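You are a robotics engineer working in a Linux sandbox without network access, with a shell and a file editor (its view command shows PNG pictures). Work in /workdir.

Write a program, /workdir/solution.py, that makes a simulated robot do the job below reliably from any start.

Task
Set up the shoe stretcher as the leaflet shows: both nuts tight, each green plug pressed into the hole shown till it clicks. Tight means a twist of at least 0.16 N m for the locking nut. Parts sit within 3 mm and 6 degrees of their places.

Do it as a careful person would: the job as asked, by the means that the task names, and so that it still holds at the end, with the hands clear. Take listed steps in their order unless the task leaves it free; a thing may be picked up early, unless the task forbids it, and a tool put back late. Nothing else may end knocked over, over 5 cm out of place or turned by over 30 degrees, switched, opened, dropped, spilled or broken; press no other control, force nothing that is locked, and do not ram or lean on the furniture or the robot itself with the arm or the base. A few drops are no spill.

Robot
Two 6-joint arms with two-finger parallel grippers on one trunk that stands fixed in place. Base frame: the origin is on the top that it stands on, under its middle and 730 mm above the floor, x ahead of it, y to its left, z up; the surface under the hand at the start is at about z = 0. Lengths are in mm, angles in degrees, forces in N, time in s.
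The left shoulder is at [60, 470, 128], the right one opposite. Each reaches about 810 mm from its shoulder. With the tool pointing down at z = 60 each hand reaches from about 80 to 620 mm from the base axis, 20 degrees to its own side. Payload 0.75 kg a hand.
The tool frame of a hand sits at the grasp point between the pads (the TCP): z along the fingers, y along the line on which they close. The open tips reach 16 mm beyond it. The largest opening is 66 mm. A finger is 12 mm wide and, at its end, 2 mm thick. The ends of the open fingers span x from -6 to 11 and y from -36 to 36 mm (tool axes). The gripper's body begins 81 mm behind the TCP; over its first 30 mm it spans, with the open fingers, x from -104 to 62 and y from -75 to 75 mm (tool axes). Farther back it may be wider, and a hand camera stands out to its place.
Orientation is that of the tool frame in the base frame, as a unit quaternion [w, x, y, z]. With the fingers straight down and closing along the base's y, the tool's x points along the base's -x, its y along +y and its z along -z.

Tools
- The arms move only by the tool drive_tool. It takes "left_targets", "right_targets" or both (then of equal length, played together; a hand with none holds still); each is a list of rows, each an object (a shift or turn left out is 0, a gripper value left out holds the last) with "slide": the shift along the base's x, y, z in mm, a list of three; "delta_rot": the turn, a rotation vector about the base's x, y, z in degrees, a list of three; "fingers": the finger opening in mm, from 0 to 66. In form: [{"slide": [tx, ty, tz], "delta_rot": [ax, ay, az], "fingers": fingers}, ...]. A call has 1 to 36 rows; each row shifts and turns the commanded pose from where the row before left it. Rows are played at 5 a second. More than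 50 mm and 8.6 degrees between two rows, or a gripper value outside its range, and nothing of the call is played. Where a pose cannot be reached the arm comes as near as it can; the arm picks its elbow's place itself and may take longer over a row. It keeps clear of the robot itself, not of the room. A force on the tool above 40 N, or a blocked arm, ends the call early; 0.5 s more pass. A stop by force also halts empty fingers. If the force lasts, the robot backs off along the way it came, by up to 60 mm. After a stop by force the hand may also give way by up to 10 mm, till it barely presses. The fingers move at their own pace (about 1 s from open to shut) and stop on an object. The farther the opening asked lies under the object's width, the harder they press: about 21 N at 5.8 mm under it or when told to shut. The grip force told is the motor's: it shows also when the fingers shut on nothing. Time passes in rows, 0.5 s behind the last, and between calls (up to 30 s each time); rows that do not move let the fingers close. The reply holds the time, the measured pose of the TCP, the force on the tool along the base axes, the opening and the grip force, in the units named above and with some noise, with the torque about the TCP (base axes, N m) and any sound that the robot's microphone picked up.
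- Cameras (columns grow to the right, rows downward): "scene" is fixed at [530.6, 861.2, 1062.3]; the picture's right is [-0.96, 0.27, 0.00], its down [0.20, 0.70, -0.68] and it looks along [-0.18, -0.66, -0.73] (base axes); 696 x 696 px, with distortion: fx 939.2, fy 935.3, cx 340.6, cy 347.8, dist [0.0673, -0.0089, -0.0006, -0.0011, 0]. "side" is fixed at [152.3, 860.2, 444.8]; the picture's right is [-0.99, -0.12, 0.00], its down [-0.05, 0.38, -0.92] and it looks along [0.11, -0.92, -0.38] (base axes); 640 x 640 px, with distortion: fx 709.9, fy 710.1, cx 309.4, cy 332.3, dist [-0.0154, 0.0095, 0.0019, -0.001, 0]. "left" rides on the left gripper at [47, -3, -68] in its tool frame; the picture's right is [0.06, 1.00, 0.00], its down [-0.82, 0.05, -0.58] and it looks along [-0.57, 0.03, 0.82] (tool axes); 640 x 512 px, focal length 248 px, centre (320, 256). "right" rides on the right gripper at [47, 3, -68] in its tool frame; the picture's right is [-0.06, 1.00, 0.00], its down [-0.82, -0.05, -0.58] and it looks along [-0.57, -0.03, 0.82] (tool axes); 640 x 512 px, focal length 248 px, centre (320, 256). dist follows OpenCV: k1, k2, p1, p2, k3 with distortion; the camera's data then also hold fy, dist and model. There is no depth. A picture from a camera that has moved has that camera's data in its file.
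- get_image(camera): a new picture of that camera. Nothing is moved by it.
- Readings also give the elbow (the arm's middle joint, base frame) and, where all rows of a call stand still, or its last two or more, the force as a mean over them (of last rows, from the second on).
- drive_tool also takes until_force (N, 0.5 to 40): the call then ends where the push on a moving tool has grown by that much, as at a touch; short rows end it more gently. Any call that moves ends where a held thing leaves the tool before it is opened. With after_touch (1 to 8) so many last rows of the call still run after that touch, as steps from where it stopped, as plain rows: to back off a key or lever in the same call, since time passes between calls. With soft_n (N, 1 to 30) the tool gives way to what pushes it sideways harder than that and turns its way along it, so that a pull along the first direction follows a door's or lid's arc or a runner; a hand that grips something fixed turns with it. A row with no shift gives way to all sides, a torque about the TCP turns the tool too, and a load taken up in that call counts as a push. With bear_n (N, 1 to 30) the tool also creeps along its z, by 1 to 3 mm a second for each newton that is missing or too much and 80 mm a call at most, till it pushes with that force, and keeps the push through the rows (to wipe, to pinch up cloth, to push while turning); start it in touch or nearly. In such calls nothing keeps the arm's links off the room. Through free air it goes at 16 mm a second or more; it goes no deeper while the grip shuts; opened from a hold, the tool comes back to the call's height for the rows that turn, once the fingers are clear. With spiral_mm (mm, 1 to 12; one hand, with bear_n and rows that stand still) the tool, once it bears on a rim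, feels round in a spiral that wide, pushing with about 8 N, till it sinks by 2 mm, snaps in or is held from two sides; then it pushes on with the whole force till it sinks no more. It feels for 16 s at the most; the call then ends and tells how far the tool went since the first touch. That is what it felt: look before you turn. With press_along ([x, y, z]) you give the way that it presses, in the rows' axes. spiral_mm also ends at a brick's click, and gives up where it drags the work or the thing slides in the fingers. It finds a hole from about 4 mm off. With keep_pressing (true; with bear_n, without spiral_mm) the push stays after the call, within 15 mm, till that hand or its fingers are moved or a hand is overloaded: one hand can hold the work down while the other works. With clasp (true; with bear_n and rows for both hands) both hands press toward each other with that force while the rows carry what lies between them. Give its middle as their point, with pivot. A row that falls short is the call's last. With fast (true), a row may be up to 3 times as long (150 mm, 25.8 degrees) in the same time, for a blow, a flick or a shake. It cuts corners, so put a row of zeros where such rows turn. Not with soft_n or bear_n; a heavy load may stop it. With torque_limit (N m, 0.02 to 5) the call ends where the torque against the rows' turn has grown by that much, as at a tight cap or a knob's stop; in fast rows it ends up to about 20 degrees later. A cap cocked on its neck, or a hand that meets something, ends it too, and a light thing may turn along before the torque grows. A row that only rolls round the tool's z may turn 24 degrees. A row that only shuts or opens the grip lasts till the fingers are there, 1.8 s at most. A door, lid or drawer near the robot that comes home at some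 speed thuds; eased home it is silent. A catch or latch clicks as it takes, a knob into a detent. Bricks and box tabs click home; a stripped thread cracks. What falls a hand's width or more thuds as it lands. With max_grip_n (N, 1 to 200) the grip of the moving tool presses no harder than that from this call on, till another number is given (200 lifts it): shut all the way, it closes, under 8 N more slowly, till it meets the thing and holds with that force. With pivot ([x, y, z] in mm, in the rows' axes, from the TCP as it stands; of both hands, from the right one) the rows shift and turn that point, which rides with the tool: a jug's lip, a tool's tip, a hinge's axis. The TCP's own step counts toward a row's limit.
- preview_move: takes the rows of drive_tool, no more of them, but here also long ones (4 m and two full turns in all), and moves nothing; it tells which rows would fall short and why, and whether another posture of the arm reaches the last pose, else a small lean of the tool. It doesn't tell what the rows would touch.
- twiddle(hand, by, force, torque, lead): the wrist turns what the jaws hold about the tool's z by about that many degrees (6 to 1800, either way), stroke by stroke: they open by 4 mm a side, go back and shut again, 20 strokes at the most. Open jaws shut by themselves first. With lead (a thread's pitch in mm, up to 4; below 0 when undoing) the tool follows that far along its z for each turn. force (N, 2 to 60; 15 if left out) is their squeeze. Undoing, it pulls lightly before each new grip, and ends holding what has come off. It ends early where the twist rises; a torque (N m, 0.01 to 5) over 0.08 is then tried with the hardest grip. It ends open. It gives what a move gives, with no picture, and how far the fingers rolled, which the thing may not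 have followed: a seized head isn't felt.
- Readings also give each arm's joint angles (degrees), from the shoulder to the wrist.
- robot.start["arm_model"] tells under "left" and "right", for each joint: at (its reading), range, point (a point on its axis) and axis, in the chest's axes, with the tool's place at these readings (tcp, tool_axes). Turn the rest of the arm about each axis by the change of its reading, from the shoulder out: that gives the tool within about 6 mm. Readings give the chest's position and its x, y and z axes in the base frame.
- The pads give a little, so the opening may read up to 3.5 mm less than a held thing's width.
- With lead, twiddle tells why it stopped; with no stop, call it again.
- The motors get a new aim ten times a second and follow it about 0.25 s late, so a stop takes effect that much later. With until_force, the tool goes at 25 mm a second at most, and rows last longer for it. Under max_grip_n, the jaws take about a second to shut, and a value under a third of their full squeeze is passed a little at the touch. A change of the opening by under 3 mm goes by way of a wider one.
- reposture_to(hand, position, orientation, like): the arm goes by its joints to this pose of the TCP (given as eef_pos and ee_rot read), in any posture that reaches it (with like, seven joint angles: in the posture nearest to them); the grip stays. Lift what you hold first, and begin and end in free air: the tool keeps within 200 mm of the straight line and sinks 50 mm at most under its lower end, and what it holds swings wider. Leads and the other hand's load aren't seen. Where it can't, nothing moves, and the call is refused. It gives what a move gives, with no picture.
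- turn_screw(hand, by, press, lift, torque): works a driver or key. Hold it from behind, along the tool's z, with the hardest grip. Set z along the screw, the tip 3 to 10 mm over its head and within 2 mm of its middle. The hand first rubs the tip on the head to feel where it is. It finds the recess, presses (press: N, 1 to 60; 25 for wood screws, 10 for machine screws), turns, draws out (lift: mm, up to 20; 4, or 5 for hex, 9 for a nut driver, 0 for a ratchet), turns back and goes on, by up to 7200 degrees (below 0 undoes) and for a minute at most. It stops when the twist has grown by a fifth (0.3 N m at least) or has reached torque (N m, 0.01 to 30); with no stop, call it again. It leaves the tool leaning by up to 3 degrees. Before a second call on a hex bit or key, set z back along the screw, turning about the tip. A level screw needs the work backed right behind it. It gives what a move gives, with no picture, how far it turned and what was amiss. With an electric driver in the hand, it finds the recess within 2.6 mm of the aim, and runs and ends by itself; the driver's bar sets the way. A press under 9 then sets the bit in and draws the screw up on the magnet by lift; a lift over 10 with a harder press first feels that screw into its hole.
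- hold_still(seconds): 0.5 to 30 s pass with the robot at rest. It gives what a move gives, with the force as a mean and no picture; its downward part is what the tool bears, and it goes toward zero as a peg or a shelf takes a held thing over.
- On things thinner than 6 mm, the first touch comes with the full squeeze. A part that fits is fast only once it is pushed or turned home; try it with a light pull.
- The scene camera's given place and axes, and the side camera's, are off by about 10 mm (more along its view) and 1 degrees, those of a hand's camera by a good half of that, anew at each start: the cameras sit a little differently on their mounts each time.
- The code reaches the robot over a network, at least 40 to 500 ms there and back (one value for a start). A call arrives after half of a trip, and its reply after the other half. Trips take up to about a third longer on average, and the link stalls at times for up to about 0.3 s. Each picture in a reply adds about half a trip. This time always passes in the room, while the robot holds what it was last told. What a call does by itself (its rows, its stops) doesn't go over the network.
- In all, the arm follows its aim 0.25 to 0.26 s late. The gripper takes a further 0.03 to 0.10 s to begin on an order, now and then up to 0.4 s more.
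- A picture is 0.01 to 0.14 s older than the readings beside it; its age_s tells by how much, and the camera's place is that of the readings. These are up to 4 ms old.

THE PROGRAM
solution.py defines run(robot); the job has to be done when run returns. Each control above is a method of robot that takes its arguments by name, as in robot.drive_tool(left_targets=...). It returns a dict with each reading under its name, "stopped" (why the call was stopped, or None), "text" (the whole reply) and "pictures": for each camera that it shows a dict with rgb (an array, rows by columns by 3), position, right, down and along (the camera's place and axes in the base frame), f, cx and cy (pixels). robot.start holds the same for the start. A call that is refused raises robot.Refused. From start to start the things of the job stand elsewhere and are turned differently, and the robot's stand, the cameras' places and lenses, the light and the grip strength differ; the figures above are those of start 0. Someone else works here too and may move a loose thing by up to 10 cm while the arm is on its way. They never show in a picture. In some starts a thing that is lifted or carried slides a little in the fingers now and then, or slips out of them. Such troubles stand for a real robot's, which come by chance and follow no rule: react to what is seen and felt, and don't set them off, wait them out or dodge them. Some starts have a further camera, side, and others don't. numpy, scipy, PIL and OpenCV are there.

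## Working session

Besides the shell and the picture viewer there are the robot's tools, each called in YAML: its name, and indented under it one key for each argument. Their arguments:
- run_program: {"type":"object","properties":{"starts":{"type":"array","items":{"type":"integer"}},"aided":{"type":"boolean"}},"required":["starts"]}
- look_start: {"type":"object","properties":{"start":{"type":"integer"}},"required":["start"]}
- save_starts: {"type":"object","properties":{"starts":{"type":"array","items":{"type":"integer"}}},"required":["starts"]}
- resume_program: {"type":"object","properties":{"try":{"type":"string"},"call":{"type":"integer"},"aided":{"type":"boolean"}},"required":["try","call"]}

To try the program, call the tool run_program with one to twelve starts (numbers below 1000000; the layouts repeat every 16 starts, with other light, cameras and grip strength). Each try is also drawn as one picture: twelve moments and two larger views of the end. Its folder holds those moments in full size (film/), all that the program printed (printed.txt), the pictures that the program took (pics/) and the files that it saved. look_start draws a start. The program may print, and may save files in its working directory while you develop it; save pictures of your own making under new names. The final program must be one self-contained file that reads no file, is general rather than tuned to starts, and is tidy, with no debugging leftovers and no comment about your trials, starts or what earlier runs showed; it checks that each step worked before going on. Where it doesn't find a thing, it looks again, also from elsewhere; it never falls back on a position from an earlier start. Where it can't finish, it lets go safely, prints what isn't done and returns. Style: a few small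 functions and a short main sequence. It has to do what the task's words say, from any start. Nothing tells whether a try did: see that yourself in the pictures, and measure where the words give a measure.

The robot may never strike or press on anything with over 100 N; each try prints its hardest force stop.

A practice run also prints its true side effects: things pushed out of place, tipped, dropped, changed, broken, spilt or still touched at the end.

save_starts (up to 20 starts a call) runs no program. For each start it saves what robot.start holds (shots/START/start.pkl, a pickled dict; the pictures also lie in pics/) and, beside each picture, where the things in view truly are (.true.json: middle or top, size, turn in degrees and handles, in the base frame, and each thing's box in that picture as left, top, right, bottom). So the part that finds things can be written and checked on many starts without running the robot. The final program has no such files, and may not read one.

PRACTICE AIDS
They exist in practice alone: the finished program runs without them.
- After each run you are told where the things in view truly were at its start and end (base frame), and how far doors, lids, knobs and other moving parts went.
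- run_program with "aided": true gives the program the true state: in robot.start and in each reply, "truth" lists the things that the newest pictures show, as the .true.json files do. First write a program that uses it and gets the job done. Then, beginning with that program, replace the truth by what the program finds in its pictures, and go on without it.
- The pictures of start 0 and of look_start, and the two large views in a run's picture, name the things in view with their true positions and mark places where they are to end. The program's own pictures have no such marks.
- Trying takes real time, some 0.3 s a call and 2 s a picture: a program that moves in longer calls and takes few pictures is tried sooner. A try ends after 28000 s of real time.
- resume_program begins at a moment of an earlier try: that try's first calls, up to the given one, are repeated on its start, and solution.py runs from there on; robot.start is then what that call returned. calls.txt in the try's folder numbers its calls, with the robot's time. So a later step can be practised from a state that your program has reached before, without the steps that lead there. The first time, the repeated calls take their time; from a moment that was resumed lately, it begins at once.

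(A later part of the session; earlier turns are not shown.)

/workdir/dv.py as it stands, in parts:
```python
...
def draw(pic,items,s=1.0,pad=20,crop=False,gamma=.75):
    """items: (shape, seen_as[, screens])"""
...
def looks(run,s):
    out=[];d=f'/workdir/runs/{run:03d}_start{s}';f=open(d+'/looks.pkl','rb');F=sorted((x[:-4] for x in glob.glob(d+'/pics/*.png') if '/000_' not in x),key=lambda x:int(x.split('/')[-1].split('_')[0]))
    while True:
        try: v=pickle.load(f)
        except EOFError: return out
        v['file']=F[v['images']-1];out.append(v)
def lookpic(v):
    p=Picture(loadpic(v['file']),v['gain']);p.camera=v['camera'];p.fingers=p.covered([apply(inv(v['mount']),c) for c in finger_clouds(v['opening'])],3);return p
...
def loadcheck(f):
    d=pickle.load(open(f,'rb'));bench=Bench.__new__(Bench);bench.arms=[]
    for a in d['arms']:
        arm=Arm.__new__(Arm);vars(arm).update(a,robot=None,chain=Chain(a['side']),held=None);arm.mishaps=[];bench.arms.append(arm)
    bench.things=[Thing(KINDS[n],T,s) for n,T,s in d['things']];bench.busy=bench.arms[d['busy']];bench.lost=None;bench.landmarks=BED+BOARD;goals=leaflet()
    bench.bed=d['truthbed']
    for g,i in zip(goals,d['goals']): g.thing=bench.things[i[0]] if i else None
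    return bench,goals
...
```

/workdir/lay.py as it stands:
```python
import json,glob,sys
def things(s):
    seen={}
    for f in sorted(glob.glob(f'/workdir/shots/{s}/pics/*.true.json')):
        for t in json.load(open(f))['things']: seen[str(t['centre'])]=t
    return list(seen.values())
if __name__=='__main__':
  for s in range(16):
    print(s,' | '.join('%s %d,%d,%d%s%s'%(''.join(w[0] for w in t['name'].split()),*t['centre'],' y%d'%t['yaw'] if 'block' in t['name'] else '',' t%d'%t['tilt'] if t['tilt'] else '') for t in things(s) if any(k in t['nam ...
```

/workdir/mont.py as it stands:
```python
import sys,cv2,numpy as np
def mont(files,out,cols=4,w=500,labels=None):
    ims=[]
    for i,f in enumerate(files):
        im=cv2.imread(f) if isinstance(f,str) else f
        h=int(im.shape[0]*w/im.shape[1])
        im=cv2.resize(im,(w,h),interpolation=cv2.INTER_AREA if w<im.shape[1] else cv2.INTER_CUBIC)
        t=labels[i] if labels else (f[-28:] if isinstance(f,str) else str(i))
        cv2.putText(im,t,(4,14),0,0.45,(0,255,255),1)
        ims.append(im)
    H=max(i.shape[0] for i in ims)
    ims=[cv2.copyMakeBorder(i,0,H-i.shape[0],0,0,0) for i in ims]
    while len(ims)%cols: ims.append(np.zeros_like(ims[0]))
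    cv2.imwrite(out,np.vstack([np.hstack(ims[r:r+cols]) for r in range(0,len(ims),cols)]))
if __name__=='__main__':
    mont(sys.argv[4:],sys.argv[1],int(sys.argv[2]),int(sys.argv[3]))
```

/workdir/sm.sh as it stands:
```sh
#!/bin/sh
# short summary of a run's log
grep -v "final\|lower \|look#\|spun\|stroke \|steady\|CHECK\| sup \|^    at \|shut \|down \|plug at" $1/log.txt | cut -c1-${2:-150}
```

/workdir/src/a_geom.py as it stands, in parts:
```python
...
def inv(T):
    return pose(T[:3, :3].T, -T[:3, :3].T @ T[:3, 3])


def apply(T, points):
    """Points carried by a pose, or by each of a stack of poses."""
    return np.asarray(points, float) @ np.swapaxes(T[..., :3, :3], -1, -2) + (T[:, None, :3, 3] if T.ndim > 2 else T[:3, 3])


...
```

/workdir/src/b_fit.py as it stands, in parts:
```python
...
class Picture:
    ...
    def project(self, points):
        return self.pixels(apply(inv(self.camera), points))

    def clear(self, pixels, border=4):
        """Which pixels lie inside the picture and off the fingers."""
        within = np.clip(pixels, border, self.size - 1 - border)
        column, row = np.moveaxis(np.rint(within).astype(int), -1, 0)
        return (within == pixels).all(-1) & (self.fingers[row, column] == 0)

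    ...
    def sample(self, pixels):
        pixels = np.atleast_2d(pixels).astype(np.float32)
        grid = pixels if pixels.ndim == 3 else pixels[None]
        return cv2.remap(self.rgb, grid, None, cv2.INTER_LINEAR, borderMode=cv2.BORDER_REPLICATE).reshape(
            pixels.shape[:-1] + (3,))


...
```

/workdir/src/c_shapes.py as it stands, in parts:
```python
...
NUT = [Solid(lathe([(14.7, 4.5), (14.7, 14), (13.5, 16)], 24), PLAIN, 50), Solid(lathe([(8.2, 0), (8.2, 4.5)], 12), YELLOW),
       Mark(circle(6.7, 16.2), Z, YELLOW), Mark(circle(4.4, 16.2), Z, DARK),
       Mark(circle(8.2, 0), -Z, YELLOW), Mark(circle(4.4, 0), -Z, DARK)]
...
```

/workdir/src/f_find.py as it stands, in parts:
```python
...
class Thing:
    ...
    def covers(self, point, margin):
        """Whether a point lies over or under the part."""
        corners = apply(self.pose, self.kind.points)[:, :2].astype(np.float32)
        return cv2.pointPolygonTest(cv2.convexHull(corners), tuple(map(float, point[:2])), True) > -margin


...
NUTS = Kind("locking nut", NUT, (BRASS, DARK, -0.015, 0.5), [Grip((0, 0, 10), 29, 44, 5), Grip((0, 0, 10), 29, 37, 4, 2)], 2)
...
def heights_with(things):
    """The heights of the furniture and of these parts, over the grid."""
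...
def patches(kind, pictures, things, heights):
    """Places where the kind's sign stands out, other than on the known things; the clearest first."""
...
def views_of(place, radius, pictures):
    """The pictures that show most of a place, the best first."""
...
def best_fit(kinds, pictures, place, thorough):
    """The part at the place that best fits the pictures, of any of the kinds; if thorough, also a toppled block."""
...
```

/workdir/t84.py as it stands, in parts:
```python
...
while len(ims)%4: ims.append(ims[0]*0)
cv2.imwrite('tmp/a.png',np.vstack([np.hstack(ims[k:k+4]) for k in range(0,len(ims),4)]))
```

View /workdir/runs/035_start100/film.png

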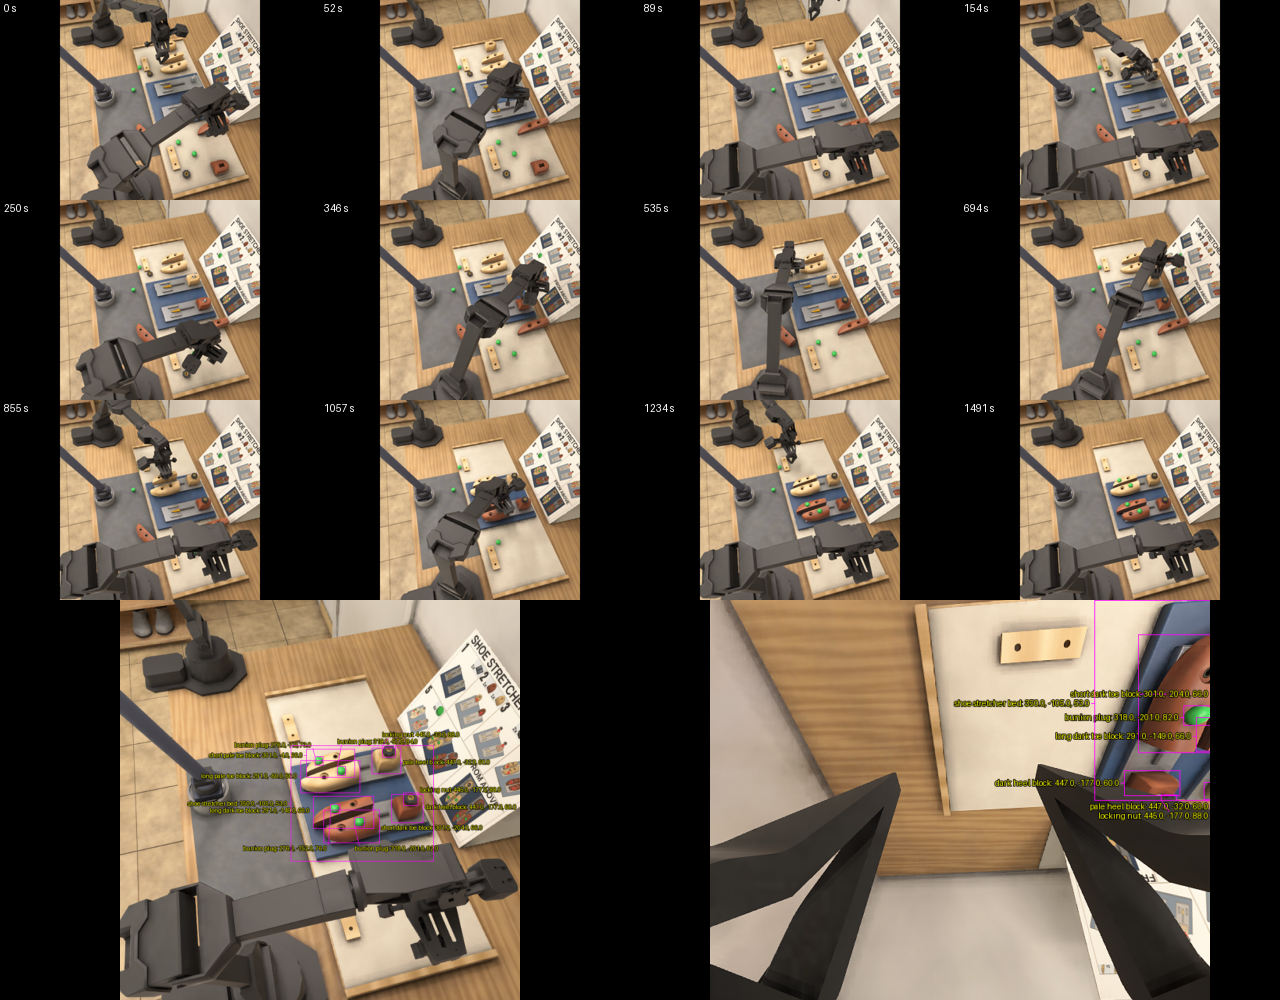

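```bash
cd /workdir && sh sm.sh runs/035_start210 200 | sed -n 12,70p; grep -n -B6 -A6 "REFUSED" runs/035_start96/log.txt | cut -c1-200; grep -n -B5 -A8 "ROUTE 7836" runs/035_start200/log.txt | cut -c1-200
```

```text
      sunk 0.84 0.77 [-0.7 -0.2 -0.7]
  move t240 locking nut left [ 8.3  0.3  0.3 -0.   0. ] [-141.  229.   22.] -> [-212.  -34.    0.] tilt 0
      lowered 0.0 open 27.7 grip 33.1 F [-0.5  6.3  0.8]
    peck (0, 0) gap 0.0 open 27.7 grip 33.1 F [-0.5  6.3  0.8]
      TIGHT ROUTE 157 [17. 20.] [-222.   25.   71.] [-243.  -86.   68.]
      sunk 0.86 0.79 [ 0.9 -0.4  0.4]
  move t305 locking nut right [ 0.9  0.6  0.3 -7.5  0. ] [-214.  -32.   10.] -> [ 95. -72.  87.] tilt 0
      lowered 1.6 open 28.8 grip 33.2 F [3.6 3.3 2.6]
    peck (0, 0) gap 1.6 open 28.8 grip 33.2 F [3.6 3.3 2.6]
  tighten right lean 0 [  46.   43.   46.   -0.   90. -160.]
    turned 2237
GOAL locking nut t515
   [358 drive_tool t531] left hand out of reach, approached as far as the arm can: row 7 (row 7: the arm would meet the robot's body; short by 3.0 mm and 4.0 degrees)
  TROUBLE out of reach
   [366 drive_tool t542] left hand out of reach, approached as far as the arm can: row 8 (row 8: the arm would meet the robot's body; short by 4.0 mm and 6.0 degrees)
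  TROUBLE out of reach
   [374 drive_tool t552] left hand out of reach, approached as far as the arm can: row 6 (row 6: the arm would meet the robot's body; short by 5.0 mm and 6.0 degrees)
  TROUBLE out of reach
   [382 drive_tool t562] left hand out of reach, approached as far as the arm can: row 8 (row 8: the arm would meet the robot's body; short by 3.0 mm and 4.0 degrees)
  TROUBLE out of reach
   [390 drive_tool t573] left hand out of reach, approached as far as the arm can: row 6 (row 6: the arm would meet the robot's body; short by 5.0 mm and 6.0 degrees)
  TROUBLE out of reach
   [398 drive_tool t583] left hand out of reach, approached as far as the arm can: row 8 (row 8: the arm would meet the robot's body; short by 3.0 mm and 5.0 degrees)
  TROUBLE out of reach
   [406 drive_tool t594] left hand out of reach, approached as far as the arm can: row 6 (row 6: the arm would meet the robot's body; short by 5.0 mm and 6.0 degrees)
  TROUBLE out of reach
      sunk 0.40 0.26 [-0.3 -0.2 -0.3]
  TROUBLE the locking nut is not where it was
  survey 0 [('locking nut', 95.0, -71.0, 100.0, 0, 0.7), ('locking nut', 26.0, 228.0, 27.0, 48, 0.65)]
      sunk 0.53 0.29 [ 7.2  3.1 -1.7]
      sunk 0.60 0.46 [ -3.6 -11.7  -1.1]
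  TROUBLE the locking nut cannot be gripped
      sunk 0.48 0.38 [ -2.3 -12.5  -0.3]
  TROUBLE the locking nut is not where it was
  survey 0 [('locking nut', 95.0, -71.0, 100.0, 0, 0.7)]
  survey 1 [('locking nut', 95.0, -71.0, 100.0, 0, 0.7), ('locking nut', -208.0, -187.0, 4.0, 171, 0.59)]
      sunk 0.83 0.77 [1.  0.2 1.1]
  move t755 locking nut left [ 5.8  2.2  3.5 30.   0. ] [-209. -187.    9.] -> [95. 72. 87.] tilt 0
      TIGHT ROUTE 407 [ 0. 31.] [-66. 455. 262.] [-224. -160.   56.]
      lowered 1.0 open 26.5 grip 33.1 F [-2.   3.4  0.9]
    peck (0, 0) gap 1.0 open 26.5 grip 33.1 F [-2.   3.4  0.9]
  tighten left lean 2 [ 47.  45.  42.  -3.  91. 160.]
    turned 2204
GOAL locking nut t958
  move t958 long pale toe block left [ 0.1  0.   0.  -0.   0. ] [ 30. 188.  37.] -> [10. 63. 40.] tilt 1
      lowered 2.6 open 36.2 grip 32.7 F [-1.1  2.1 -0.1]
    peck (0, 0) gap 2.6 open 36.2 grip 32.7 F [-1.1  2.1 -0.1]
GOAL long pale toe block t992
  move t992 short pale toe block left [ 0.6  0.   0.6 -0.   0. ] [ 40. 267.  38.] -> [10. 81. 40.] tilt 0
      lowered 3.4 open 35.8 grip 33.0 F [-0.8  0.   1.9]
    peck (0, 0) gap 3.4 open 35.8 grip 33.0 F [-0.8  0.   1.9]
GOAL short pale toe block t1028
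  move t1028 long dark toe block right [ 0.1  0.   0.  -0.   0. ] [  30. -188.   36.] -> [ 10. -63.  40.] tilt 1
      lowered 1.7 open 35.9 grip 33.0 F [-2.4 -4.6 -0.2]
    peck (0, 0) gap 1.7 open 35.9 grip 33.0 F [-2.4 -4.6 -0.2]
GOAL long dark toe block t1064
  move t1064 short dark toe block right [ 0.6  0.   0.6 -0.   0. ] [  40. -267.   38.] -> [ 10. -81.  40.] tilt 0
      lowered 1.6 open 35.9 grip 32.5 F [-3.4 -3.7  0.3]
    peck (0, 0) gap 1.6 open 35.9 grip 32.5 F [-3.4 -3.7  0.3]
65-  move t217 locking nut right [ 24.1   2.6   1.3 -60.    0. ] [ 168. -360.   14.] -> [-241.  183.   15.] tilt 90
66-    #30 locking nut sup 0.75 at [ 158.2 -356.4   13.6] t91 d [-0.3 -0.5 -0.9] | true [0.6 0.8 0.5] t90 y66
67-      look#31 right sup 1.05 n 41 [-0. -0.  0. -0.  0.  0.] moving 0.31
68-    #31 locking nut sup 0.79 at [ 158.1 -356.3   12.7] t93 d [-0.1  0.  -1.1] | true [0.6 0.8 1.6] t90 y66
69-    at [-0.5 -0.5  2.9  0.1  0.1 -0.2]
70-    shut [-0.6  0.2  0.8  0.1  0.1  0.1] open 26.6 grip 33.4 F [ 5.7 -1.   7.1]
71:   REFUSED drive_tool row 3 steps farther than a row can; nothing moved
72-  TROUBLE row 3 steps farther than a row can; nothing moved
73-      look#32 right sup 1.05 n 120 [ 0.4  0.2  0.3  0.  -0.   0.1] moving 0.45
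74-    #32 held sup 0.89 d [-0.1 -0.1  1.5  0.   0.8 -0.1] off [ 0.9 -1.8 18.3 -0.4  1.1  0. ] | true [-1.1  0.7  0.7] t2 y68
75-      look#33 right sup 0.97 n 118 [ 0.2  0.2 -0.   0.  -0.   0. ] moving 0.41
76-    #33 held sup 0.93 d [-0.3 -0.1  0.4  0.2  0.  -0.3] off [ 0.3  0.1  8.7 -0.5  0.3  0.3] | true [-2.4 -0.2  0.3] t3 y68
77-      lower [ 0.3  0.1  8.8 -0.5  0.3  0.3] F 3.1
550-      TIGHT ROUTE 282 [14. 14.] [-205.  -51.   74.] [-150.  -30.   74.]
551-      TIGHT ROUTE 382 [11. 14.] [-147.  -28.   77.] [-140.   28.   74.]
552-      sunk 1.05 0.84 [-0.3 -0.6  1.2]
553-    #115 plug sup 1.05 at [-195.     8.4    0.1] t0 d [ 0.5  0.1 -1.6] | true [-0.  -0.4  0. ] t0
554-  move t1074 plug right [ 0.7  0.3  0.4 -7.5  0. ] [-195.    8.   14.] -> [-32.  47.  73.] tilt 0
555:      TIGHT ROUTE 7836 [53. 58.] [-137.   27.   76.] [-194.    4.   71.]
556-    #116 plug sup 1.04 at [-195.4   10.4    0.5] t0 d [-0.5  2.   0.5] | true [ 0.4 -2.4 -0.4] t0
557-      look#117 right sup 0.64 n 182 [ 0.1  0.2 -0.6 -0.   0.1 -0.1] moving 0.39
558-    #117 plug sup 1.03 at [-195.1   10.2    0.2] t0 d [ 0.2 -0.2 -0.3] | true [ 0.2 -2.2 -0.1] t0
559-    at [-0.5 -1.6 -2.3 -0.2  0.4 -0. ]
560-    shut [ 0.2 -0.3 -2.3  0.2  0.3 -0.3] open 18.7 grip 32.9 F [-0.2 -0.6  2.1]
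561-      TIGHT ROUTE 357 [49.  0.] [-195.   11.   47.] [-31.  48. 125.]
562-    #118 held sup 1.03 d [-2.2 -0.1  1.  -0.2 -1.4  0.1] off [-0.8 -0.6 28.5  0.9 -1.2  0.8] | true [-0.6 -0.3  0.1] t1
563-    #118 long pale toe block sup 1.00 at [10.4 62.5 40.7] t0 d [-0.9 -0.1  0.7  0.1 -0.2 -0.2] | true [-0.1  0.  -0.3] t0 y-90
```

```bash
cd /workdir && cat src/d_kin.py src/g_plan.py; cat devlog.py
```

```text
# ---------------------------------------------------------------- the arms' joints

UPPER_ARM, FOREARM, HAND = np.array([59.55, 0, 300]), 300.0, 199.7
LOWEST, HIGHEST = np.array([[-174, -101, 16, -174, -103, -174], [174, 68, 175, 174, 124, 174]], float)


class Chain:
    """The six joints of one arm: waist, shoulder, elbow, forearm roll, wrist pitch and wrist roll."""

    def __init__(self, side):
        self.side, self.shoulder = side, np.array([60, 470.0 * side, 128])
        self.axes = np.array([-side * Z, Y, Y, -side * Z, Y, -side * Z])
        self.links = np.array([self.shoulder, (0, 0, 0), UPPER_ARM, FOREARM * Z, (0, 0, 0), (0, 0, 0)])

    def tool(self, angles):
        steps = [shift(*link) @ turn(axis, angle) for link, axis, angle in zip(self.links, self.axes, angles)]
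        return functools.reduce(np.matmul, steps) @ shift(z=HAND)

    def angles(self, tool, least_bend=0):
        """The joint angles that come nearest to a pose, or to a stack of poses, with the elbow up."""
        x, y, z = np.moveaxis(tool[..., :3, 3] - HAND * tool[..., :3, 2] - self.shoulder, -1, 0)
        upper, crook = np.linalg.norm(UPPER_ARM), np.arctan2(UPPER_ARM[0], UPPER_ARM[2])
        stretch = (x * x + y * y + z * z - upper ** 2 - FOREARM ** 2) / (2 * upper * FOREARM)
        bend = np.arccos(np.clip(stretch, -1, np.cos(np.radians(least_bend))))
        waist, elbow = np.arctan2(y, x), bend + crook
        shoulder = np.arctan2(np.hypot(x, y), z) - crook - np.arctan2(FOREARM * np.sin(bend), upper + FOREARM * np.cos(bend))
        forearm = Rotation.from_euler("ZY", np.stack([waist, shoulder + elbow], -1)).as_matrix()
        wrist = np.swapaxes(forearm, -1, -2) @ tool[..., :3, :3]
        roll, spin = np.arctan2(wrist[..., 1, 2], wrist[..., 0, 2]), np.arctan2(wrist[..., 2, 1], -wrist[..., 2, 0])
        pitch = np.arccos(np.clip(wrist[..., 2, 2], -1, 1))
        return np.degrees(np.stack([waist, shoulder, elbow, roll, pitch, spin], -1)) * self.axes.sum(1)


# ---------------------------------------------------------------- choosing arms, grasps and places to regrasp

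REGRASP = 7


def plate(x0, x1, half, z):
    return [(x, y, z) for x in np.linspace(x0, x1, 4) for y in np.linspace(-half, half, int(half / 8) + 2)]


FINGER = np.vstack([FINGER_EDGE, along_edges([Solid(FINGER_PIECES[0])], 6), *FINGER_PIECES[1:]])
HAND_BODY = np.vstack([plate(-30, 30, 75, -81), plate(-91, -54, 22, -85), plate(-111, -105, 22, -105), plate(30, 62, 10, -62),
                       circle(45, -170, 10), circle(45, -240, 10)])


def hand_points(opening):
    return np.vstack([(FINGER + [0, opening / 2, 0]) * [1, side, 1] for side in (1, -1)] + [HAND_BODY])


def disc(radius):
    return cv2.getStructuringElement(cv2.MORPH_ELLIPSE, (radius + 1, radius + 1))


class Terrain:
    """The heights of the furniture, the parts, the leaflet, the walls, and the robot's own trunk and feet."""
    MARGINS = (0, 2, 4, 8, 14)

    def __init__(self, things, base):
        x, y = np.moveaxis(GRID, -1, 0)
        heights = np.maximum(heights_with(things), np.minimum(1.4 * (x - 168), 280) * (x > 188) * (abs(y - 30) < 290))
        heights[(x > 380) | (y < -630)] = 900
        x, y = np.moveaxis((GRID - base[:2, 3]) @ base[:2, :2], -1, 0)
        self.from_feet = np.hypot(x - 60, abs(y) - 470)
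        heights[self.from_feet < 97] = 84
        heights[self.from_feet < 55] = 165
        heights[np.hypot(x, y) < 50] = 900
        self.heights = [cv2.dilate(heights.astype(np.float32), disc(margin)) for margin in self.MARGINS]

    def room(self, points):
        """About how far each point is from everything, a rail on the side wall included, up to the widest margin."""
        cells = cells_of(points)
        room = np.max([np.minimum(points[..., 2] - heights[cells], margin) for heights, margin in zip(self.heights, self.MARGINS)], 0)
        return np.minimum(room, np.maximum(points[..., 1] - RAIL[0] - 17, RAIL[1] - 60 - points[..., 2]))

    def level_spots(self, radius):
        """In each strip of the table, the middle of the widest level area, if it has at least this radius.
        Wide areas, which are for the wooden blocks, keep off the bare wood, where those are hard to see."""
        level = cv2.morphologyEx(self.heights[0], cv2.MORPH_GRADIENT, disc(2)) == 0
        level &= (FLOOR > 0) | (abs(GRID[..., 1]) < 190) | (radius < 35)
        free = 2 * cv2.distanceTransform(level.astype(np.uint8), cv2.DIST_L2, 3)
        free = np.minimum(free, radius + 25) * (abs(GRID[..., 0] + 55) < 185) * (self.heights[0] < 20) - abs(GRID[..., 0]) / 100
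        strips = [free * (abs(GRID[..., 1] - y) < 35) for y in range(-350, 351, 70)]
        return [np.dstack([GRID, FLOOR]).reshape(-1, 3)[strip.argmax()] for strip in strips if strip.max() > radius]


def strain(arm, tools, opening, terrain, elbow, rise=0):
    """How awkward each of the tool's poses is, counting the way in along the fingers and a rise from it.

    The arm is steadier with its elbow bent by at least so much, and poses near those of its mishaps count as worse.
    What is out of reach or would touch is infinite."""
    shape, tools = tools.shape[:-2], tools.reshape(-1, 4, 4)
    costs = np.full(len(tools), np.inf)
    index = np.flatnonzero((tools[:, 2, 2] < -0.55) & (abs(tools[:, 2, 1]) < 0.4))
    raised = tools.copy()
    raised[:, 2, 3] = np.maximum(tools[:, 2, 3] + rise, 100)
    for way in (raised, tools @ shift(z=-40), tools) if len(index) else ():
        angles = arm.angles_for(way[index])
        inside = (angles > [-150, -95, 28, -120, 22, -163]) & (angles < [91, 64, 165, 120, 120, 163])
        inside = inside.all(1) & (arm.rail_room(angles) > 15)
        index, angles = index[inside], angles[inside]
        if not len(index):
            break
    if len(index):
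        points = hand_points(opening)
        placed = apply(tools[index], points)
        room = terrain.room(placed) + np.interp(points[:, 2], [-80, -30, 10], [-3, 1, 3])
        from_feet = np.where(placed[..., 2] < 90, terrain.from_feet[cells_of(placed)], np.inf).min(1)
        lean, list_ = np.degrees(np.arccos(np.minimum(-tools[index, 2, 2], 1))), np.degrees(tools[index, 2, 1])
        shortfalls = [(elbow - angles[:, 2]) / 14, (40 - angles[:, 4]) / 12, abs(angles[:, 5]) / 300,
                      lean / 28, abs(list_) / 8, (125 - from_feet) / 6]
        costs[index] = (np.maximum(shortfalls, 0) ** 2).sum(0) + (np.maximum(10 - room, 0) ** 2).sum(1) / 150
        costs[index[room.min(1) < 3.5]] = np.inf
    for mishap in arm.mishaps:
        costs += 3 * np.exp(-(((tools - mishap) / (1, 1, 1, 70)) ** 2).sum((1, 2)))
    return costs.reshape(shape)


def least_strain(arms, tools, opening, terrain, elbow, extra=0):
    """The arm that best takes one of the tool's poses, and how awkward each of them is for it."""
    costs = [strain(arm, tools, opening, terrain, elbow) + extra for arm in arms]
    return min(zip(arms, costs), key=lambda choice: choice[1].min())


def grasps_of(kind, grip):
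    """The tool's poses in the part's frame: a row for each way to hold it, with the turns that its symmetry allows."""
    ways = itertools.product([0] if kind.round else [0, 180], np.arange(-180, 180, 7.5 if kind.round else 5))
    holds = np.array([turn(Y, lean) @ turn(Z, yaw) @ DOWN @ shift(-3.5, 0, grip.overlap - 16.3) for yaw, lean in ways])
    turns = np.array([turn(Z, angle) for angle in (range(0, 360, 15) if kind.round else [0])])
    grasps = shift(*grip.point) @ swing(Y, grip.across) @ turns @ holds[:, None]
    return grasps[[apply(inv(row[0]), kind.points)[:, 2].min() > -52 for row in grasps]]


class Goal:
    """Where a part belongs: in the bed's frame, or in that of the part at another goal. On its way down it meets
    the first edge `clear` mm above that place, and is caught `caught` mm above it."""

    def __init__(self, kind, local, clear=2, caught=0, anchor=None):
        self.kind, self.local, self.clear, self.caught, self.anchor = kind, local, clear, caught, anchor
        self.thing, self.turned, self.tries, self.done = None, 0, 0, False

    @property
    def pose(self):
        return self.anchor.thing.pose @ self.local if self.anchor else self.local

    def level(self):
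        """The part at this goal, from now on taken to stand level and at the goal's height."""
        self.thing.take(Thing(self.kind, self.pose @ from_twist(twist_of(inv(self.pose) @ self.thing.pose) * [1, 1, 0, 0, 0, 1])))
        return self.thing

    def near(self, thing):
        return np.linalg.norm(thing.middle - apply(self.pose, self.kind.middle)) < 30

    def holds(self, thing):
        off = twist_of(inv(self.pose) @ thing.pose)
        if self.kind.round:
            return np.linalg.norm(off[:2]) < 3 and -10 < off[2] < 9 and angle_between(thing.pose[:3, 2], self.pose[:3, 2]) < 15
        return np.linalg.norm(off[:2]) < 2.7 and abs(off[2]) < 2.7 and np.linalg.norm(off[3:]) < 4


def rests(kind, terrain, ups):
    """Poses in which a part can be set down on the table, with one of these axes up."""
    ways = [(up, yaw) for up in ups for yaw in range(0, 360, 30 if not kind.round else 360 if abs(up[2]) > 0.99 else 45)]
    return [kind.resting(*way, spot) for spot in terrain.level_spots(kind.size / 2 + 12) for way in ways]


def plan(arms, thing, goal, others):
    """The next move that brings a part nearer to its goal: the arm, the grip, the grasp, and where to put the part.
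    It is set down on the way where it must change hands or be turned over."""
    kind, terrain = thing.kind, Terrain(others, arms[0].base)
    grasps = [grasps_of(kind, grip) for grip in kind.grips]
    grips, ways = [grip for grip, rows in zip(kind.grips, grasps) for _ in rows], np.concatenate(grasps)

    def costs_at(T, elbow, rise=0):
        return np.array([np.concatenate([strain(arm, T @ rows, grip.width + 7 if rise else grip.opening, terrain, elbow, rise)
                                         + grip.cost / 2 for grip, rows in zip(kind.grips, grasps)]) for arm in arms])

    lean = np.degrees(np.arctan2(ways[:, 0, 2, 0], -ways[:, 0, 2, 2]))
    unhandy = np.where(abs(lean) < (31 if kind.round else 41), ((lean - kind.lean) / 20) ** 2, np.inf) if goal.caught else 0 * lean
    here = costs_at(thing.pose, 45)
    places, costs = [goal.pose], [costs_at(shift(z=6) @ goal.pose, 62, goal.clear) + unhandy[:, None]]
    if (here.min(2) + costs[0].min(2)).min() > REGRASP and np.isfinite(here.min()):
        places += rests(kind, terrain, kind.ups[:3 if kind.round else 2 if angle_between(thing.pose[2, :3], goal.pose[2, :3]) > 30 else 1])
        costs += [costs_at(T, 50) for T in places[1:]]
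    each = np.min(costs, 3)
    onward = np.r_[0, np.full(len(places) - 1, np.inf)]
    for _ in range(3):
        holding = (each + onward[:, None, None]).min(0)
        onward[1:] = (each[1:] + holding).min((1, 2)) + REGRASP
    totals = here.min(2) + each + onward[:, None, None]
    if np.isfinite(totals.min()):
        place, arm, way = np.unravel_index(totals.argmin(), totals.shape)
        grasp = ways[way, here[arm, way].argmin()]
        PLANNED[:] = [totals.min(), here[arm, way].min(), each[place, arm, way], lean[way], kind.grips.index(grips[way])]  #D
        target = copy.copy(goal) if place == 0 else Goal(kind, places[place])
        target.local = target.local @ ways[way, costs[place][arm, way].argmin()] @ inv(grasp)
        return arms[arm], grips[way], grasp, target
PLANNED = []  #D


import os, pickle, time, traceback
np.set_printoptions(precision=2, suppress=True, linewidth=200)
PARTS={'long pale':(140,-1),'short pale':(120,1),'long dark':(140,1),'short dark':(120,-1)}
SPY=[];NPIC=[0]
def note(*a):
    print(*a,file=open('log.txt','a'))
def looked(arm,picture,fit,before):
    NPIC[0]+=1
    moving=abs(arm.angles-arm.before_picture).max()
    if fit.support<.6 or moving>.3 or np.linalg.norm(difference(before,picture.camera)[:3])>3: note('      look#%d %s sup %.2f n %d'%(NPIC[0],arm.name,fit.support,fit.count),difference(before,picture.camera).round(1),'moving %.2f'%moving)
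    pickle.dump(dict(n=NPIC[0],hand=arm.name,gain=arm.gain,camera=picture.camera,mount=arm.mount,opening=arm.opening,tool=arm.tool,angles=arm.angles,held=arm.held and (arm.held.kind.name,arm.held.pose),truth=SPY[0].truth,bed=SPY[0].bed,call=SPY[0].n,images=SPY[0].images,support=fit.support),open('looks.pkl','ab'))
def truth_bed(truth):
    t=[t for t in truth if 'bed' in t['name']]
    return shift(t[0]['centre'][0],t[0]['centre'][1],0)@turn(Z,t[0]['yaw']+90) if t else None
def versus(thing):
    S=SPY[0]
    if not S.truth: return ''
    P=apply(thing.pose,thing.kind.skin);c=apply(thing.pose,(thing.kind.skin.min(0)+thing.kind.skin.max(0))/2)
    C=[(apply(inv(S.bed),t['centre'])-c,t) for t in S.truth if thing.kind.name in t['name']]
    if not C: return '| unseen'
    d,t=min(C,key=lambda x:np.linalg.norm(x[0]))
    return '| true %s t%d'%(d.round(1),t['tilt'])+(' y%d'%t['yaw'] if 'plug' not in t['name'] else '')
def tell(pre,old,new):
    note(pre,'#%d %s sup %.2f at %s t%.0f d %s'%(NPIC[0],new.kind.name,new.support,new.pose[:3,3].round(1),new.tilt,(difference(old.pose,new.pose) if not new.kind.round else new.middle-old.middle).round(1)),versus(new))
def tell_held(arm,picture,goal,held):
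    T=picture.camera@inv(arm.mount)@held.pose
    note('    #%d held sup %.2f d %s off %s'%(NPIC[0],held.support,difference(arm.held.pose,held.pose).round(1),difference(goal.pose,T).round(1)),versus(Thing(held.kind,T)))
def state(a):
    r=a.reply;return 'open %.1f grip %.1f F %s'%(a.opening,r[a.name+'_grasp_force'],np.array(r[a.name+'_force']))
class Spy:
    def __init__(m,robot):
        m.r=robot;m.start=robot.start;m.Refused=robot.Refused;m.truth=robot.start.get('truth');m.n=0;m.t=0;m.images=0;m.bed=m.truth and truth_bed(m.truth);SPY[:]=[m]
    def __getattr__(m,name):
        def call(**k):
            m.n+=1
            try: r=getattr(m.r,name)(**k)
            except m.Refused as e: note('   REFUSED',name,e);raise
            m.t=r.get('time_s',m.t)
            if m.t>CAP or os.path.exists('/workdir/STOP'): raise TimeoutError('dev cap')
            if name=='get_image':
                m.truth=r.get('truth');m.images+=1
                if m.truth and truth_bed(m.truth) is not None: m.bed=truth_bed(m.truth)
            else:
                extra=' | '.join(l for l in r['text'].split('\n') if l.strip() and not l.startswith(('left_','right_','time_s','chest','left joints allow','right joints allow','stops so far')))
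                if extra: note('   [%d %s t%.0f] %s'%(m.n,name,r.get('time_s',0),extra[:200]))
            return r
        return call

CAP=2300;RESUME=None;UNTIL=99
def checkpoint(bench,goals):
    th=lambda t:(t.kind.name,t.pose,t.support)
    d=dict(arms=[{a:b for a,b in vars(arm).items() if a not in('robot','chain','held')} for arm in bench.arms],things=[th(t) for t in bench.things],busy=bench.arms.index(bench.busy),bed=bench.landmarks is BED,lost=bench.lost and th(bench.lost),
           goals=[[i for i,t in enumerate(bench.things) if t is g.thing] for g in goals],state=[(g.done,g.turned) for g in goals],n=SPY[0].n,truthbed=SPY[0].bed)
    pickle.dump(d,open('check%d.pkl'%SPY[0].n,'wb'));note('CHECK call',SPY[0].n,'cpu %.0f'%time.process_time())
def dev_resume(robot):
    d=pickle.load(open(RESUME,'rb'));K={k.name:k for f in FAMILIES for k in f};bench=Bench.__new__(Bench);bench.arms=[];robot.n=d['n'];robot.bed=d['truthbed']
    for a in d['arms']:
        arm=Arm.__new__(Arm);vars(arm).update(a,robot=robot,chain=Chain(a['side']),held=None);bench.arms.append(arm)
    mk=lambda n,T,s:Thing(K[n],T,s)
    bench.things=[mk(*t) for t in d['things']];bench.busy=bench.arms[d['busy']];bench.lost=d['lost'] and mk(*d['lost']);bench.landmarks=BED if d['bed'] else BED+BOARD;bench.scatter=np.array([30,30,25,0]);bench.random=np.random.default_rng(1);goals=leaflet()
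    for g,i,st in zip(goals,d['goals'],d['state']): g.thing=bench.things[i[0]] if i else None;g.done,g.turned=st
    dev_work(bench,goals)
def dev_work(bench,goals):
    achieve(bench,goals[:UNTIL]);review(bench,goals[:UNTIL]);achieve(bench,goals[:UNTIL]);stand_clear(bench)
```

```bash
cd /workdir && grep -m2 "survey" runs/035_start210/log.txt; grep -n -A14 "GOAL locking nut t515" runs/035_start210/log.txt | cut -c1-200;  grep -n -B3 -A22 "sunk 0.40" runs/035_start210/log.txt | cut -c1-200; ls runs/035_start96; grep -n -i -B4 -A3 "refus" runs/035_start96/calls.txt | cut -c1-600; sed -n 55,66p runs/035_start96/log.txt | cut -c1-200
```

```text
  survey 0 [('dark heel block', 62.0, -355.0, 31.0, 0, 0.93), ('short dark toe block', 40.0, -267.0, 38.0, 0, 1.02), ('long dark toe block', 30.0, -188.0, 36.0, 0, 0.98), ('pale heel block', 62.0, 355.0, 32.0, 1, 0.98), ('short pale toe block', 40.0, 267.0, 38.0, 0, 1.0), ('long pale toe block', 30.0, 188.0, 37.0, 0, 1.01), ('plug', -197.0, 82.0, 15.0, 5, 1.04), ('plug', -202.0, 264.0, 15.0, 1, 1.05), ('plug', -112.0, -342.0, 28.0, 0, 1.03), ('plug', -57.0, -345.0, 28.0, 4, 1.03), ('locking nut', -143.0, 229.0, 18.0, 177, 0.7), ('locking nut', -316.0, 611.0, 16.0, 96, 0.65)]
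  survey 0 [('locking nut', 95.0, -71.0, 100.0, 0, 0.7), ('locking nut', 26.0, 228.0, 27.0, 48, 0.65)]
193:GOAL locking nut t515
194-CHECK call 352 cpu 21
195-      look#53 left sup 0.00 n 0 [-0.1 -0.1  0.1  0.   0.  -0. ] moving 0.22
196-   [358 drive_tool t531] left hand out of reach, approached as far as the arm can: row 7 (row 7: the arm would meet the robot's body; short by 3.0 mm and 4.0 degrees)
197-  TROUBLE out of reach
198-CHECK call 361 cpu 22
199-      look#54 left sup 0.00 n 0 [-0. -0.  0.  0.  0. -0.] moving 0.29
200-   [366 drive_tool t542] left hand out of reach, approached as far as the arm can: row 8 (row 8: the arm would meet the robot's body; short by 4.0 mm and 6.0 degrees)
201-  TROUBLE out of reach
202-CHECK call 369 cpu 22
203-      look#55 left sup 0.00 n 0 [-0. -0.  0.  0.  0. -0.] moving 0.16
204-   [374 drive_tool t552] left hand out of reach, approached as far as the arm can: row 6 (row 6: the arm would meet the robot's body; short by 5.0 mm and 6.0 degrees)
205-  TROUBLE out of reach
206-CHECK call 377 cpu 22
207-      look#56 left sup 0.00 n 0 [-0. -0.  0.  0.  0. -0.] moving 0.35
223-      look#60 left sup 0.00 n 0 [-0. -0.  0.  0.  0. -0.] moving 0.22
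224-      look#61 left sup 0.00 n 0 [-0. -0.  0. -0.  0. -0.] moving 0.32
225-      look#62 left sup 0.55 n 56 [-0.1 -0.1  0.2  0.   0.1 -0.1] moving 0.21
226:      sunk 0.40 0.26 [-0.3 -0.2 -0.3]
227-    #62 locking nut sup 0.40 at [-293.6  598.2    6.8] t47 d [ 14.8 -12.5  -1.8] | true [ 393.4 -670.7   75.7] t0 y151
228-  TROUBLE the locking nut is not where it was
229-CHECK call 420 cpu 25
230-      look#63 left sup 1.00 n 298 [-0.1  0.  -0.3  0.  -0.1  0. ] moving 0.30
231-  survey 0 [('locking nut', 95.0, -71.0, 100.0, 0, 0.7), ('locking nut', 26.0, 228.0, 27.0, 48, 0.65)]
232-CHECK call 424 cpu 28
233-      sunk 0.53 0.29 [ 7.2  3.1 -1.7]
234-    #67 locking nut sup 0.53 at [ 23.8 212.5  26.6] t90 d [-7.5 -6.8 -0.8] | true [  73.9 -291.6   61.4] t0 y151
235-      sunk 0.60 0.46 [ -3.6 -11.7  -1.1]
236-    #70 locking nut sup 0.60 at [ 24.2 209.8  24.1] t77 d [ 4.7 -1.8 -0.2] | true [  70.2 -289.6   62.1] t0 y151
237-  TROUBLE the locking nut cannot be gripped
238-CHECK call 440 cpu 32
239-      sunk 0.48 0.38 [ -2.3 -12.5  -0.3]
240-    #73 locking nut sup 0.48 at [ 16.5 210.4  25.2] t80 d [-8.1  0.7  0.6] | true [  78.2 -290.2   61.4] t0 y151
241-  TROUBLE the locking nut is not where it was
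242-CHECK call 450 cpu 34
243-      look#75 left sup 0.93 n 321 [ 0.5  0.1 -0.2  0.  -0.  -0. ] moving 0.36
244-  survey 0 [('locking nut', 95.0, -71.0, 100.0, 0, 0.7)]
245-  survey 1 [('locking nut', 95.0, -71.0, 100.0, 0, 0.7), ('locking nut', -208.0, -187.0, 4.0, 171, 0.59)]
246-CHECK call 475 cpu 38
247-      look#86 right sup 1.00 n 195 [ 0.4 -0.8 -0.6 -0.2  0.1 -0.1] moving 0.37
248-      sunk 0.83 0.77 [1.  0.2 1.1]
calls.txt
check150.pkl
check258.pkl
check378.pkl
check45.pkl
check508.pkl
check539.pkl
check570.pkl
check603.pkl
check634.pkl
check727.pkl
check809.pkl
check889.pkl
check96.pkl
film
film.png
log.txt
looks.pkl
pics
printed.txt
solution.py
      lowered 31.6 open 51.1 grip 32.3 F [3.2 3.8 3. ]
    peck (0, 0) gap 31.6 open 51.1 grip 32.3 F [3.2 3.8 3. ]
    down [ 0.4  0.9  0.8 -0.2  0.   0.4] open 51.1 grip 32.9 F [8.  7.2 1.3]
    #26 dark heel block sup 0.89 at [ 95.3 -71.7  40.6] t0 d [ 0.3  0.3  0.6  0.3 -0.2  0.5] | true [-0.1 -0.2 -0.6] t0 y-89
GOAL dark heel block t195
CHECK call 150 cpu 16
      look#27 right sup 1.05 n 71 [-0.5  0.  -1.2 -0.1  0.2  0. ] moving 0.44
      look#29 right sup 0.82 n 265 [ 0.2 -0.8 -0.8  0.1  0.1 -0. ] moving 0.54
      sunk 0.87 0.82 [ 0.3 -0.1 -0.9]
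    #29 locking nut sup 0.87 at [ 158.6 -355.6   14.4] t90 d [ 0.8 -0.1 -0.8] | true [ 0.2  0.2 -0.4] t90 y66
  move t217 locking nut right [ 24.1   2.6   1.3 -60.    0. ] [ 168. -360.   14.] -> [-241.  183.   15.] tilt 90
    #30 locking nut sup 0.75 at [ 158.2 -356.4   13.6] t91 d [-0.3 -0.5 -0.9] | true [0.6 0.8 0.5] t90 y66
```

```bash
cd /workdir && sed -n 165,185p runs/035_start96/calls.txt | cut -c1-400; cat > t86.py <<'EOF'
# nut candidates in the first survey: true and false
from dv import *
import dv
from lay import things as layout
def surveyed(run,s):
    L=looks(run,s);b,_=loadcheck(sorted(glob.glob(f'runs/{run:03d}_start{s}/check*.pkl'),key=lambda f:int(f.split('check')[1][:-4]))[0])
    n=min(int(f.split('check')[1][:-4]) for f in glob.glob(f'runs/{run:03d}_start{s}/check*.pkl'))
    V=[v for v in L[6:] if v['call']<=n]
    tr=[(apply(inv(b.bed),t['centre']),t['tilt']) for t in {str(t['centre']):t for v in V for t in v['truth'] if 'nut' in t['name']}.values()]
    return [lookpic(v) for v in V],[t for t in b.things if t.kind is not NUTS],tr
def uv(c): return -np.diff(np.log(c+5),axis=-1)
if __name__=='__main__':
  ims=[];out=[]
  for s in (100,251,200,96,210,236):
    P,th,tr=surveyed(35,s);print(s,[(c.round(),t) for c,t in tr])
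    for k,place in enumerate(patches(NUTS,P,th,heights_with([]))[:25]):
        views=views_of(place,0.6*NUTS.size,P)[:2]
        if views and not any(t.covers(place,5) for t in th):
            b=best_fit([NUTS],views,place,False);d=min(np.linalg.norm(place[:2]-c[:2]) for c,_ in tr)
            if b.support>0.45 or d<20:
                C=np.vstack([p.sample(px)[p.clear(px)] for p in views for px in [p.project(apply(b.pose,NUTS.middle+0.7*(NUTS.body.points-NUTS.middle)))]])
                print('   ',len(ims)//2,'TRUE ' if d<20 else 'false',k,b.middle.round(),'%.2f t%.0f'%(b.support,b.tilt),len(views),np.median(uv(C),0) if len(C) else '',np.median(C.mean(1)).round() if len(C) else '')
                ims+=[draw(p,[(NUT,inv(p.camera)@b.pose)],160,14,[p.project(place+[0,0,8])[None]-12,p.project(place+[0,0,8])[None]+12][0:2] and np.array([p.project(place+[0,0,8])-12,p.project(place+[0,0,8])+12]))[:160,:160] for p in (views*2)[:2]]
                cv2.putText(ims[-2],str(len(ims)//2-1)+('T' if d<20 else ''),(2,14),0,.5,(0,0,255),2)
  while len(ims)%10: ims.append(ims[0]*0)
  cv2.imwrite('tmp/a.png',np.vstack([np.hstack(ims[k:k+10]) for k in range(0,len(ims),10)]))
EOF
time python3 t86.py
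```

```text
165 229.1 s drive_tool
166 229.2 s get_image
167 230.8 s drive_tool
168 230.9 s get_image
169 231.9 s drive_tool
170 232.7 s drive_tool
171 233.4 s drive_tool
172 234.8 s drive_tool
173 236.3 s drive_tool
174 238.6 s drive_tool
175 243.7 s drive_tool
176 244.5 s reposture_to
177 245.4 s drive_tool
178 250.9 s drive_tool
179 252.3 s drive_tool
180 252.3 s get_image
181 253.4 s drive_tool
182 253.4 s get_image
183 254.3 s drive_tool
184 255.0 s drive_tool
185 255.8 s drive_tool
100 [(array([-102.,  193.,   20.]), 0), (array([ -79., -347.,   20.]), 0)]
    0 TRUE  0 [-102.  193.   19.] 0.72 t177 2 [0.04 0.06] 72.0
    1 TRUE  1 [ -74. -351.   24.] 0.75 t131 2 [0.06 0.1 ] 59.0
    2 false 8 [-139. -418.   17.] 0.57 t57 2 [0.21 0.36] 123.0
251 [(array([-195.,  102.,    8.]), 0), (array([ -17., -321.,   20.]), 0)]
    3 TRUE  0 [-196.  103.    4.] 0.69 t177 2 [0.05 0.04] 111.0
    4 TRUE  1 [ -18. -320.   17.] 0.71 t174 2 [0.06 0.04] 102.0
200 [(array([131., 300.,  20.]), 0), (array([-116., -191.,   20.]), 0)]
    5 TRUE  0 [-116. -192.   19.] 0.72 t174 2 [0.05 0.07] 54.0
    6 TRUE  1 [131. 299.  18.] 0.70 t172 2 [0.07 0.09] 57.0
96 [(array([-170.,  197.,    8.]), 0), (array([ 166., -359.,   14.]), 90)]
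    7 TRUE  0 [ 167. -360.   15.] 0.89 t90 2 [0.06 0.08] 39.0
    8 TRUE  1 [-166.  192.    9.] 0.57 t142 2 [0.03 0.03] 80.0
210 [(array([-142.,  229.,   20.]), 0), (array([-208., -187.,    8.]), 0)]
    9 TRUE  0 [-209. -188.    3.] 0.58 t176 2 [-0.03  0.01] 57.0
    10 TRUE  1 [-143.  229.   18.] 0.70 t177 2 [0.02 0.05] 61.0
    11 false 5 [-316.  611.   16.] 0.65 t96 1 [0.02 0.06] 26.0
236 [(array([-173.,  184.,   14.]), 90), (array([  -9., -388.,   20.]), 0)]
    12 TRUE  0 [  -9. -389.   19.] 0.76 t176 2 [0.02 0.02] 73.0
    13 TRUE  1 [-176.  184.   13.] 0.91 t89 2 [0.02 0.03] 56.0
real	0m12.905s
user	0m12.436s
sys	0m0.203s
```

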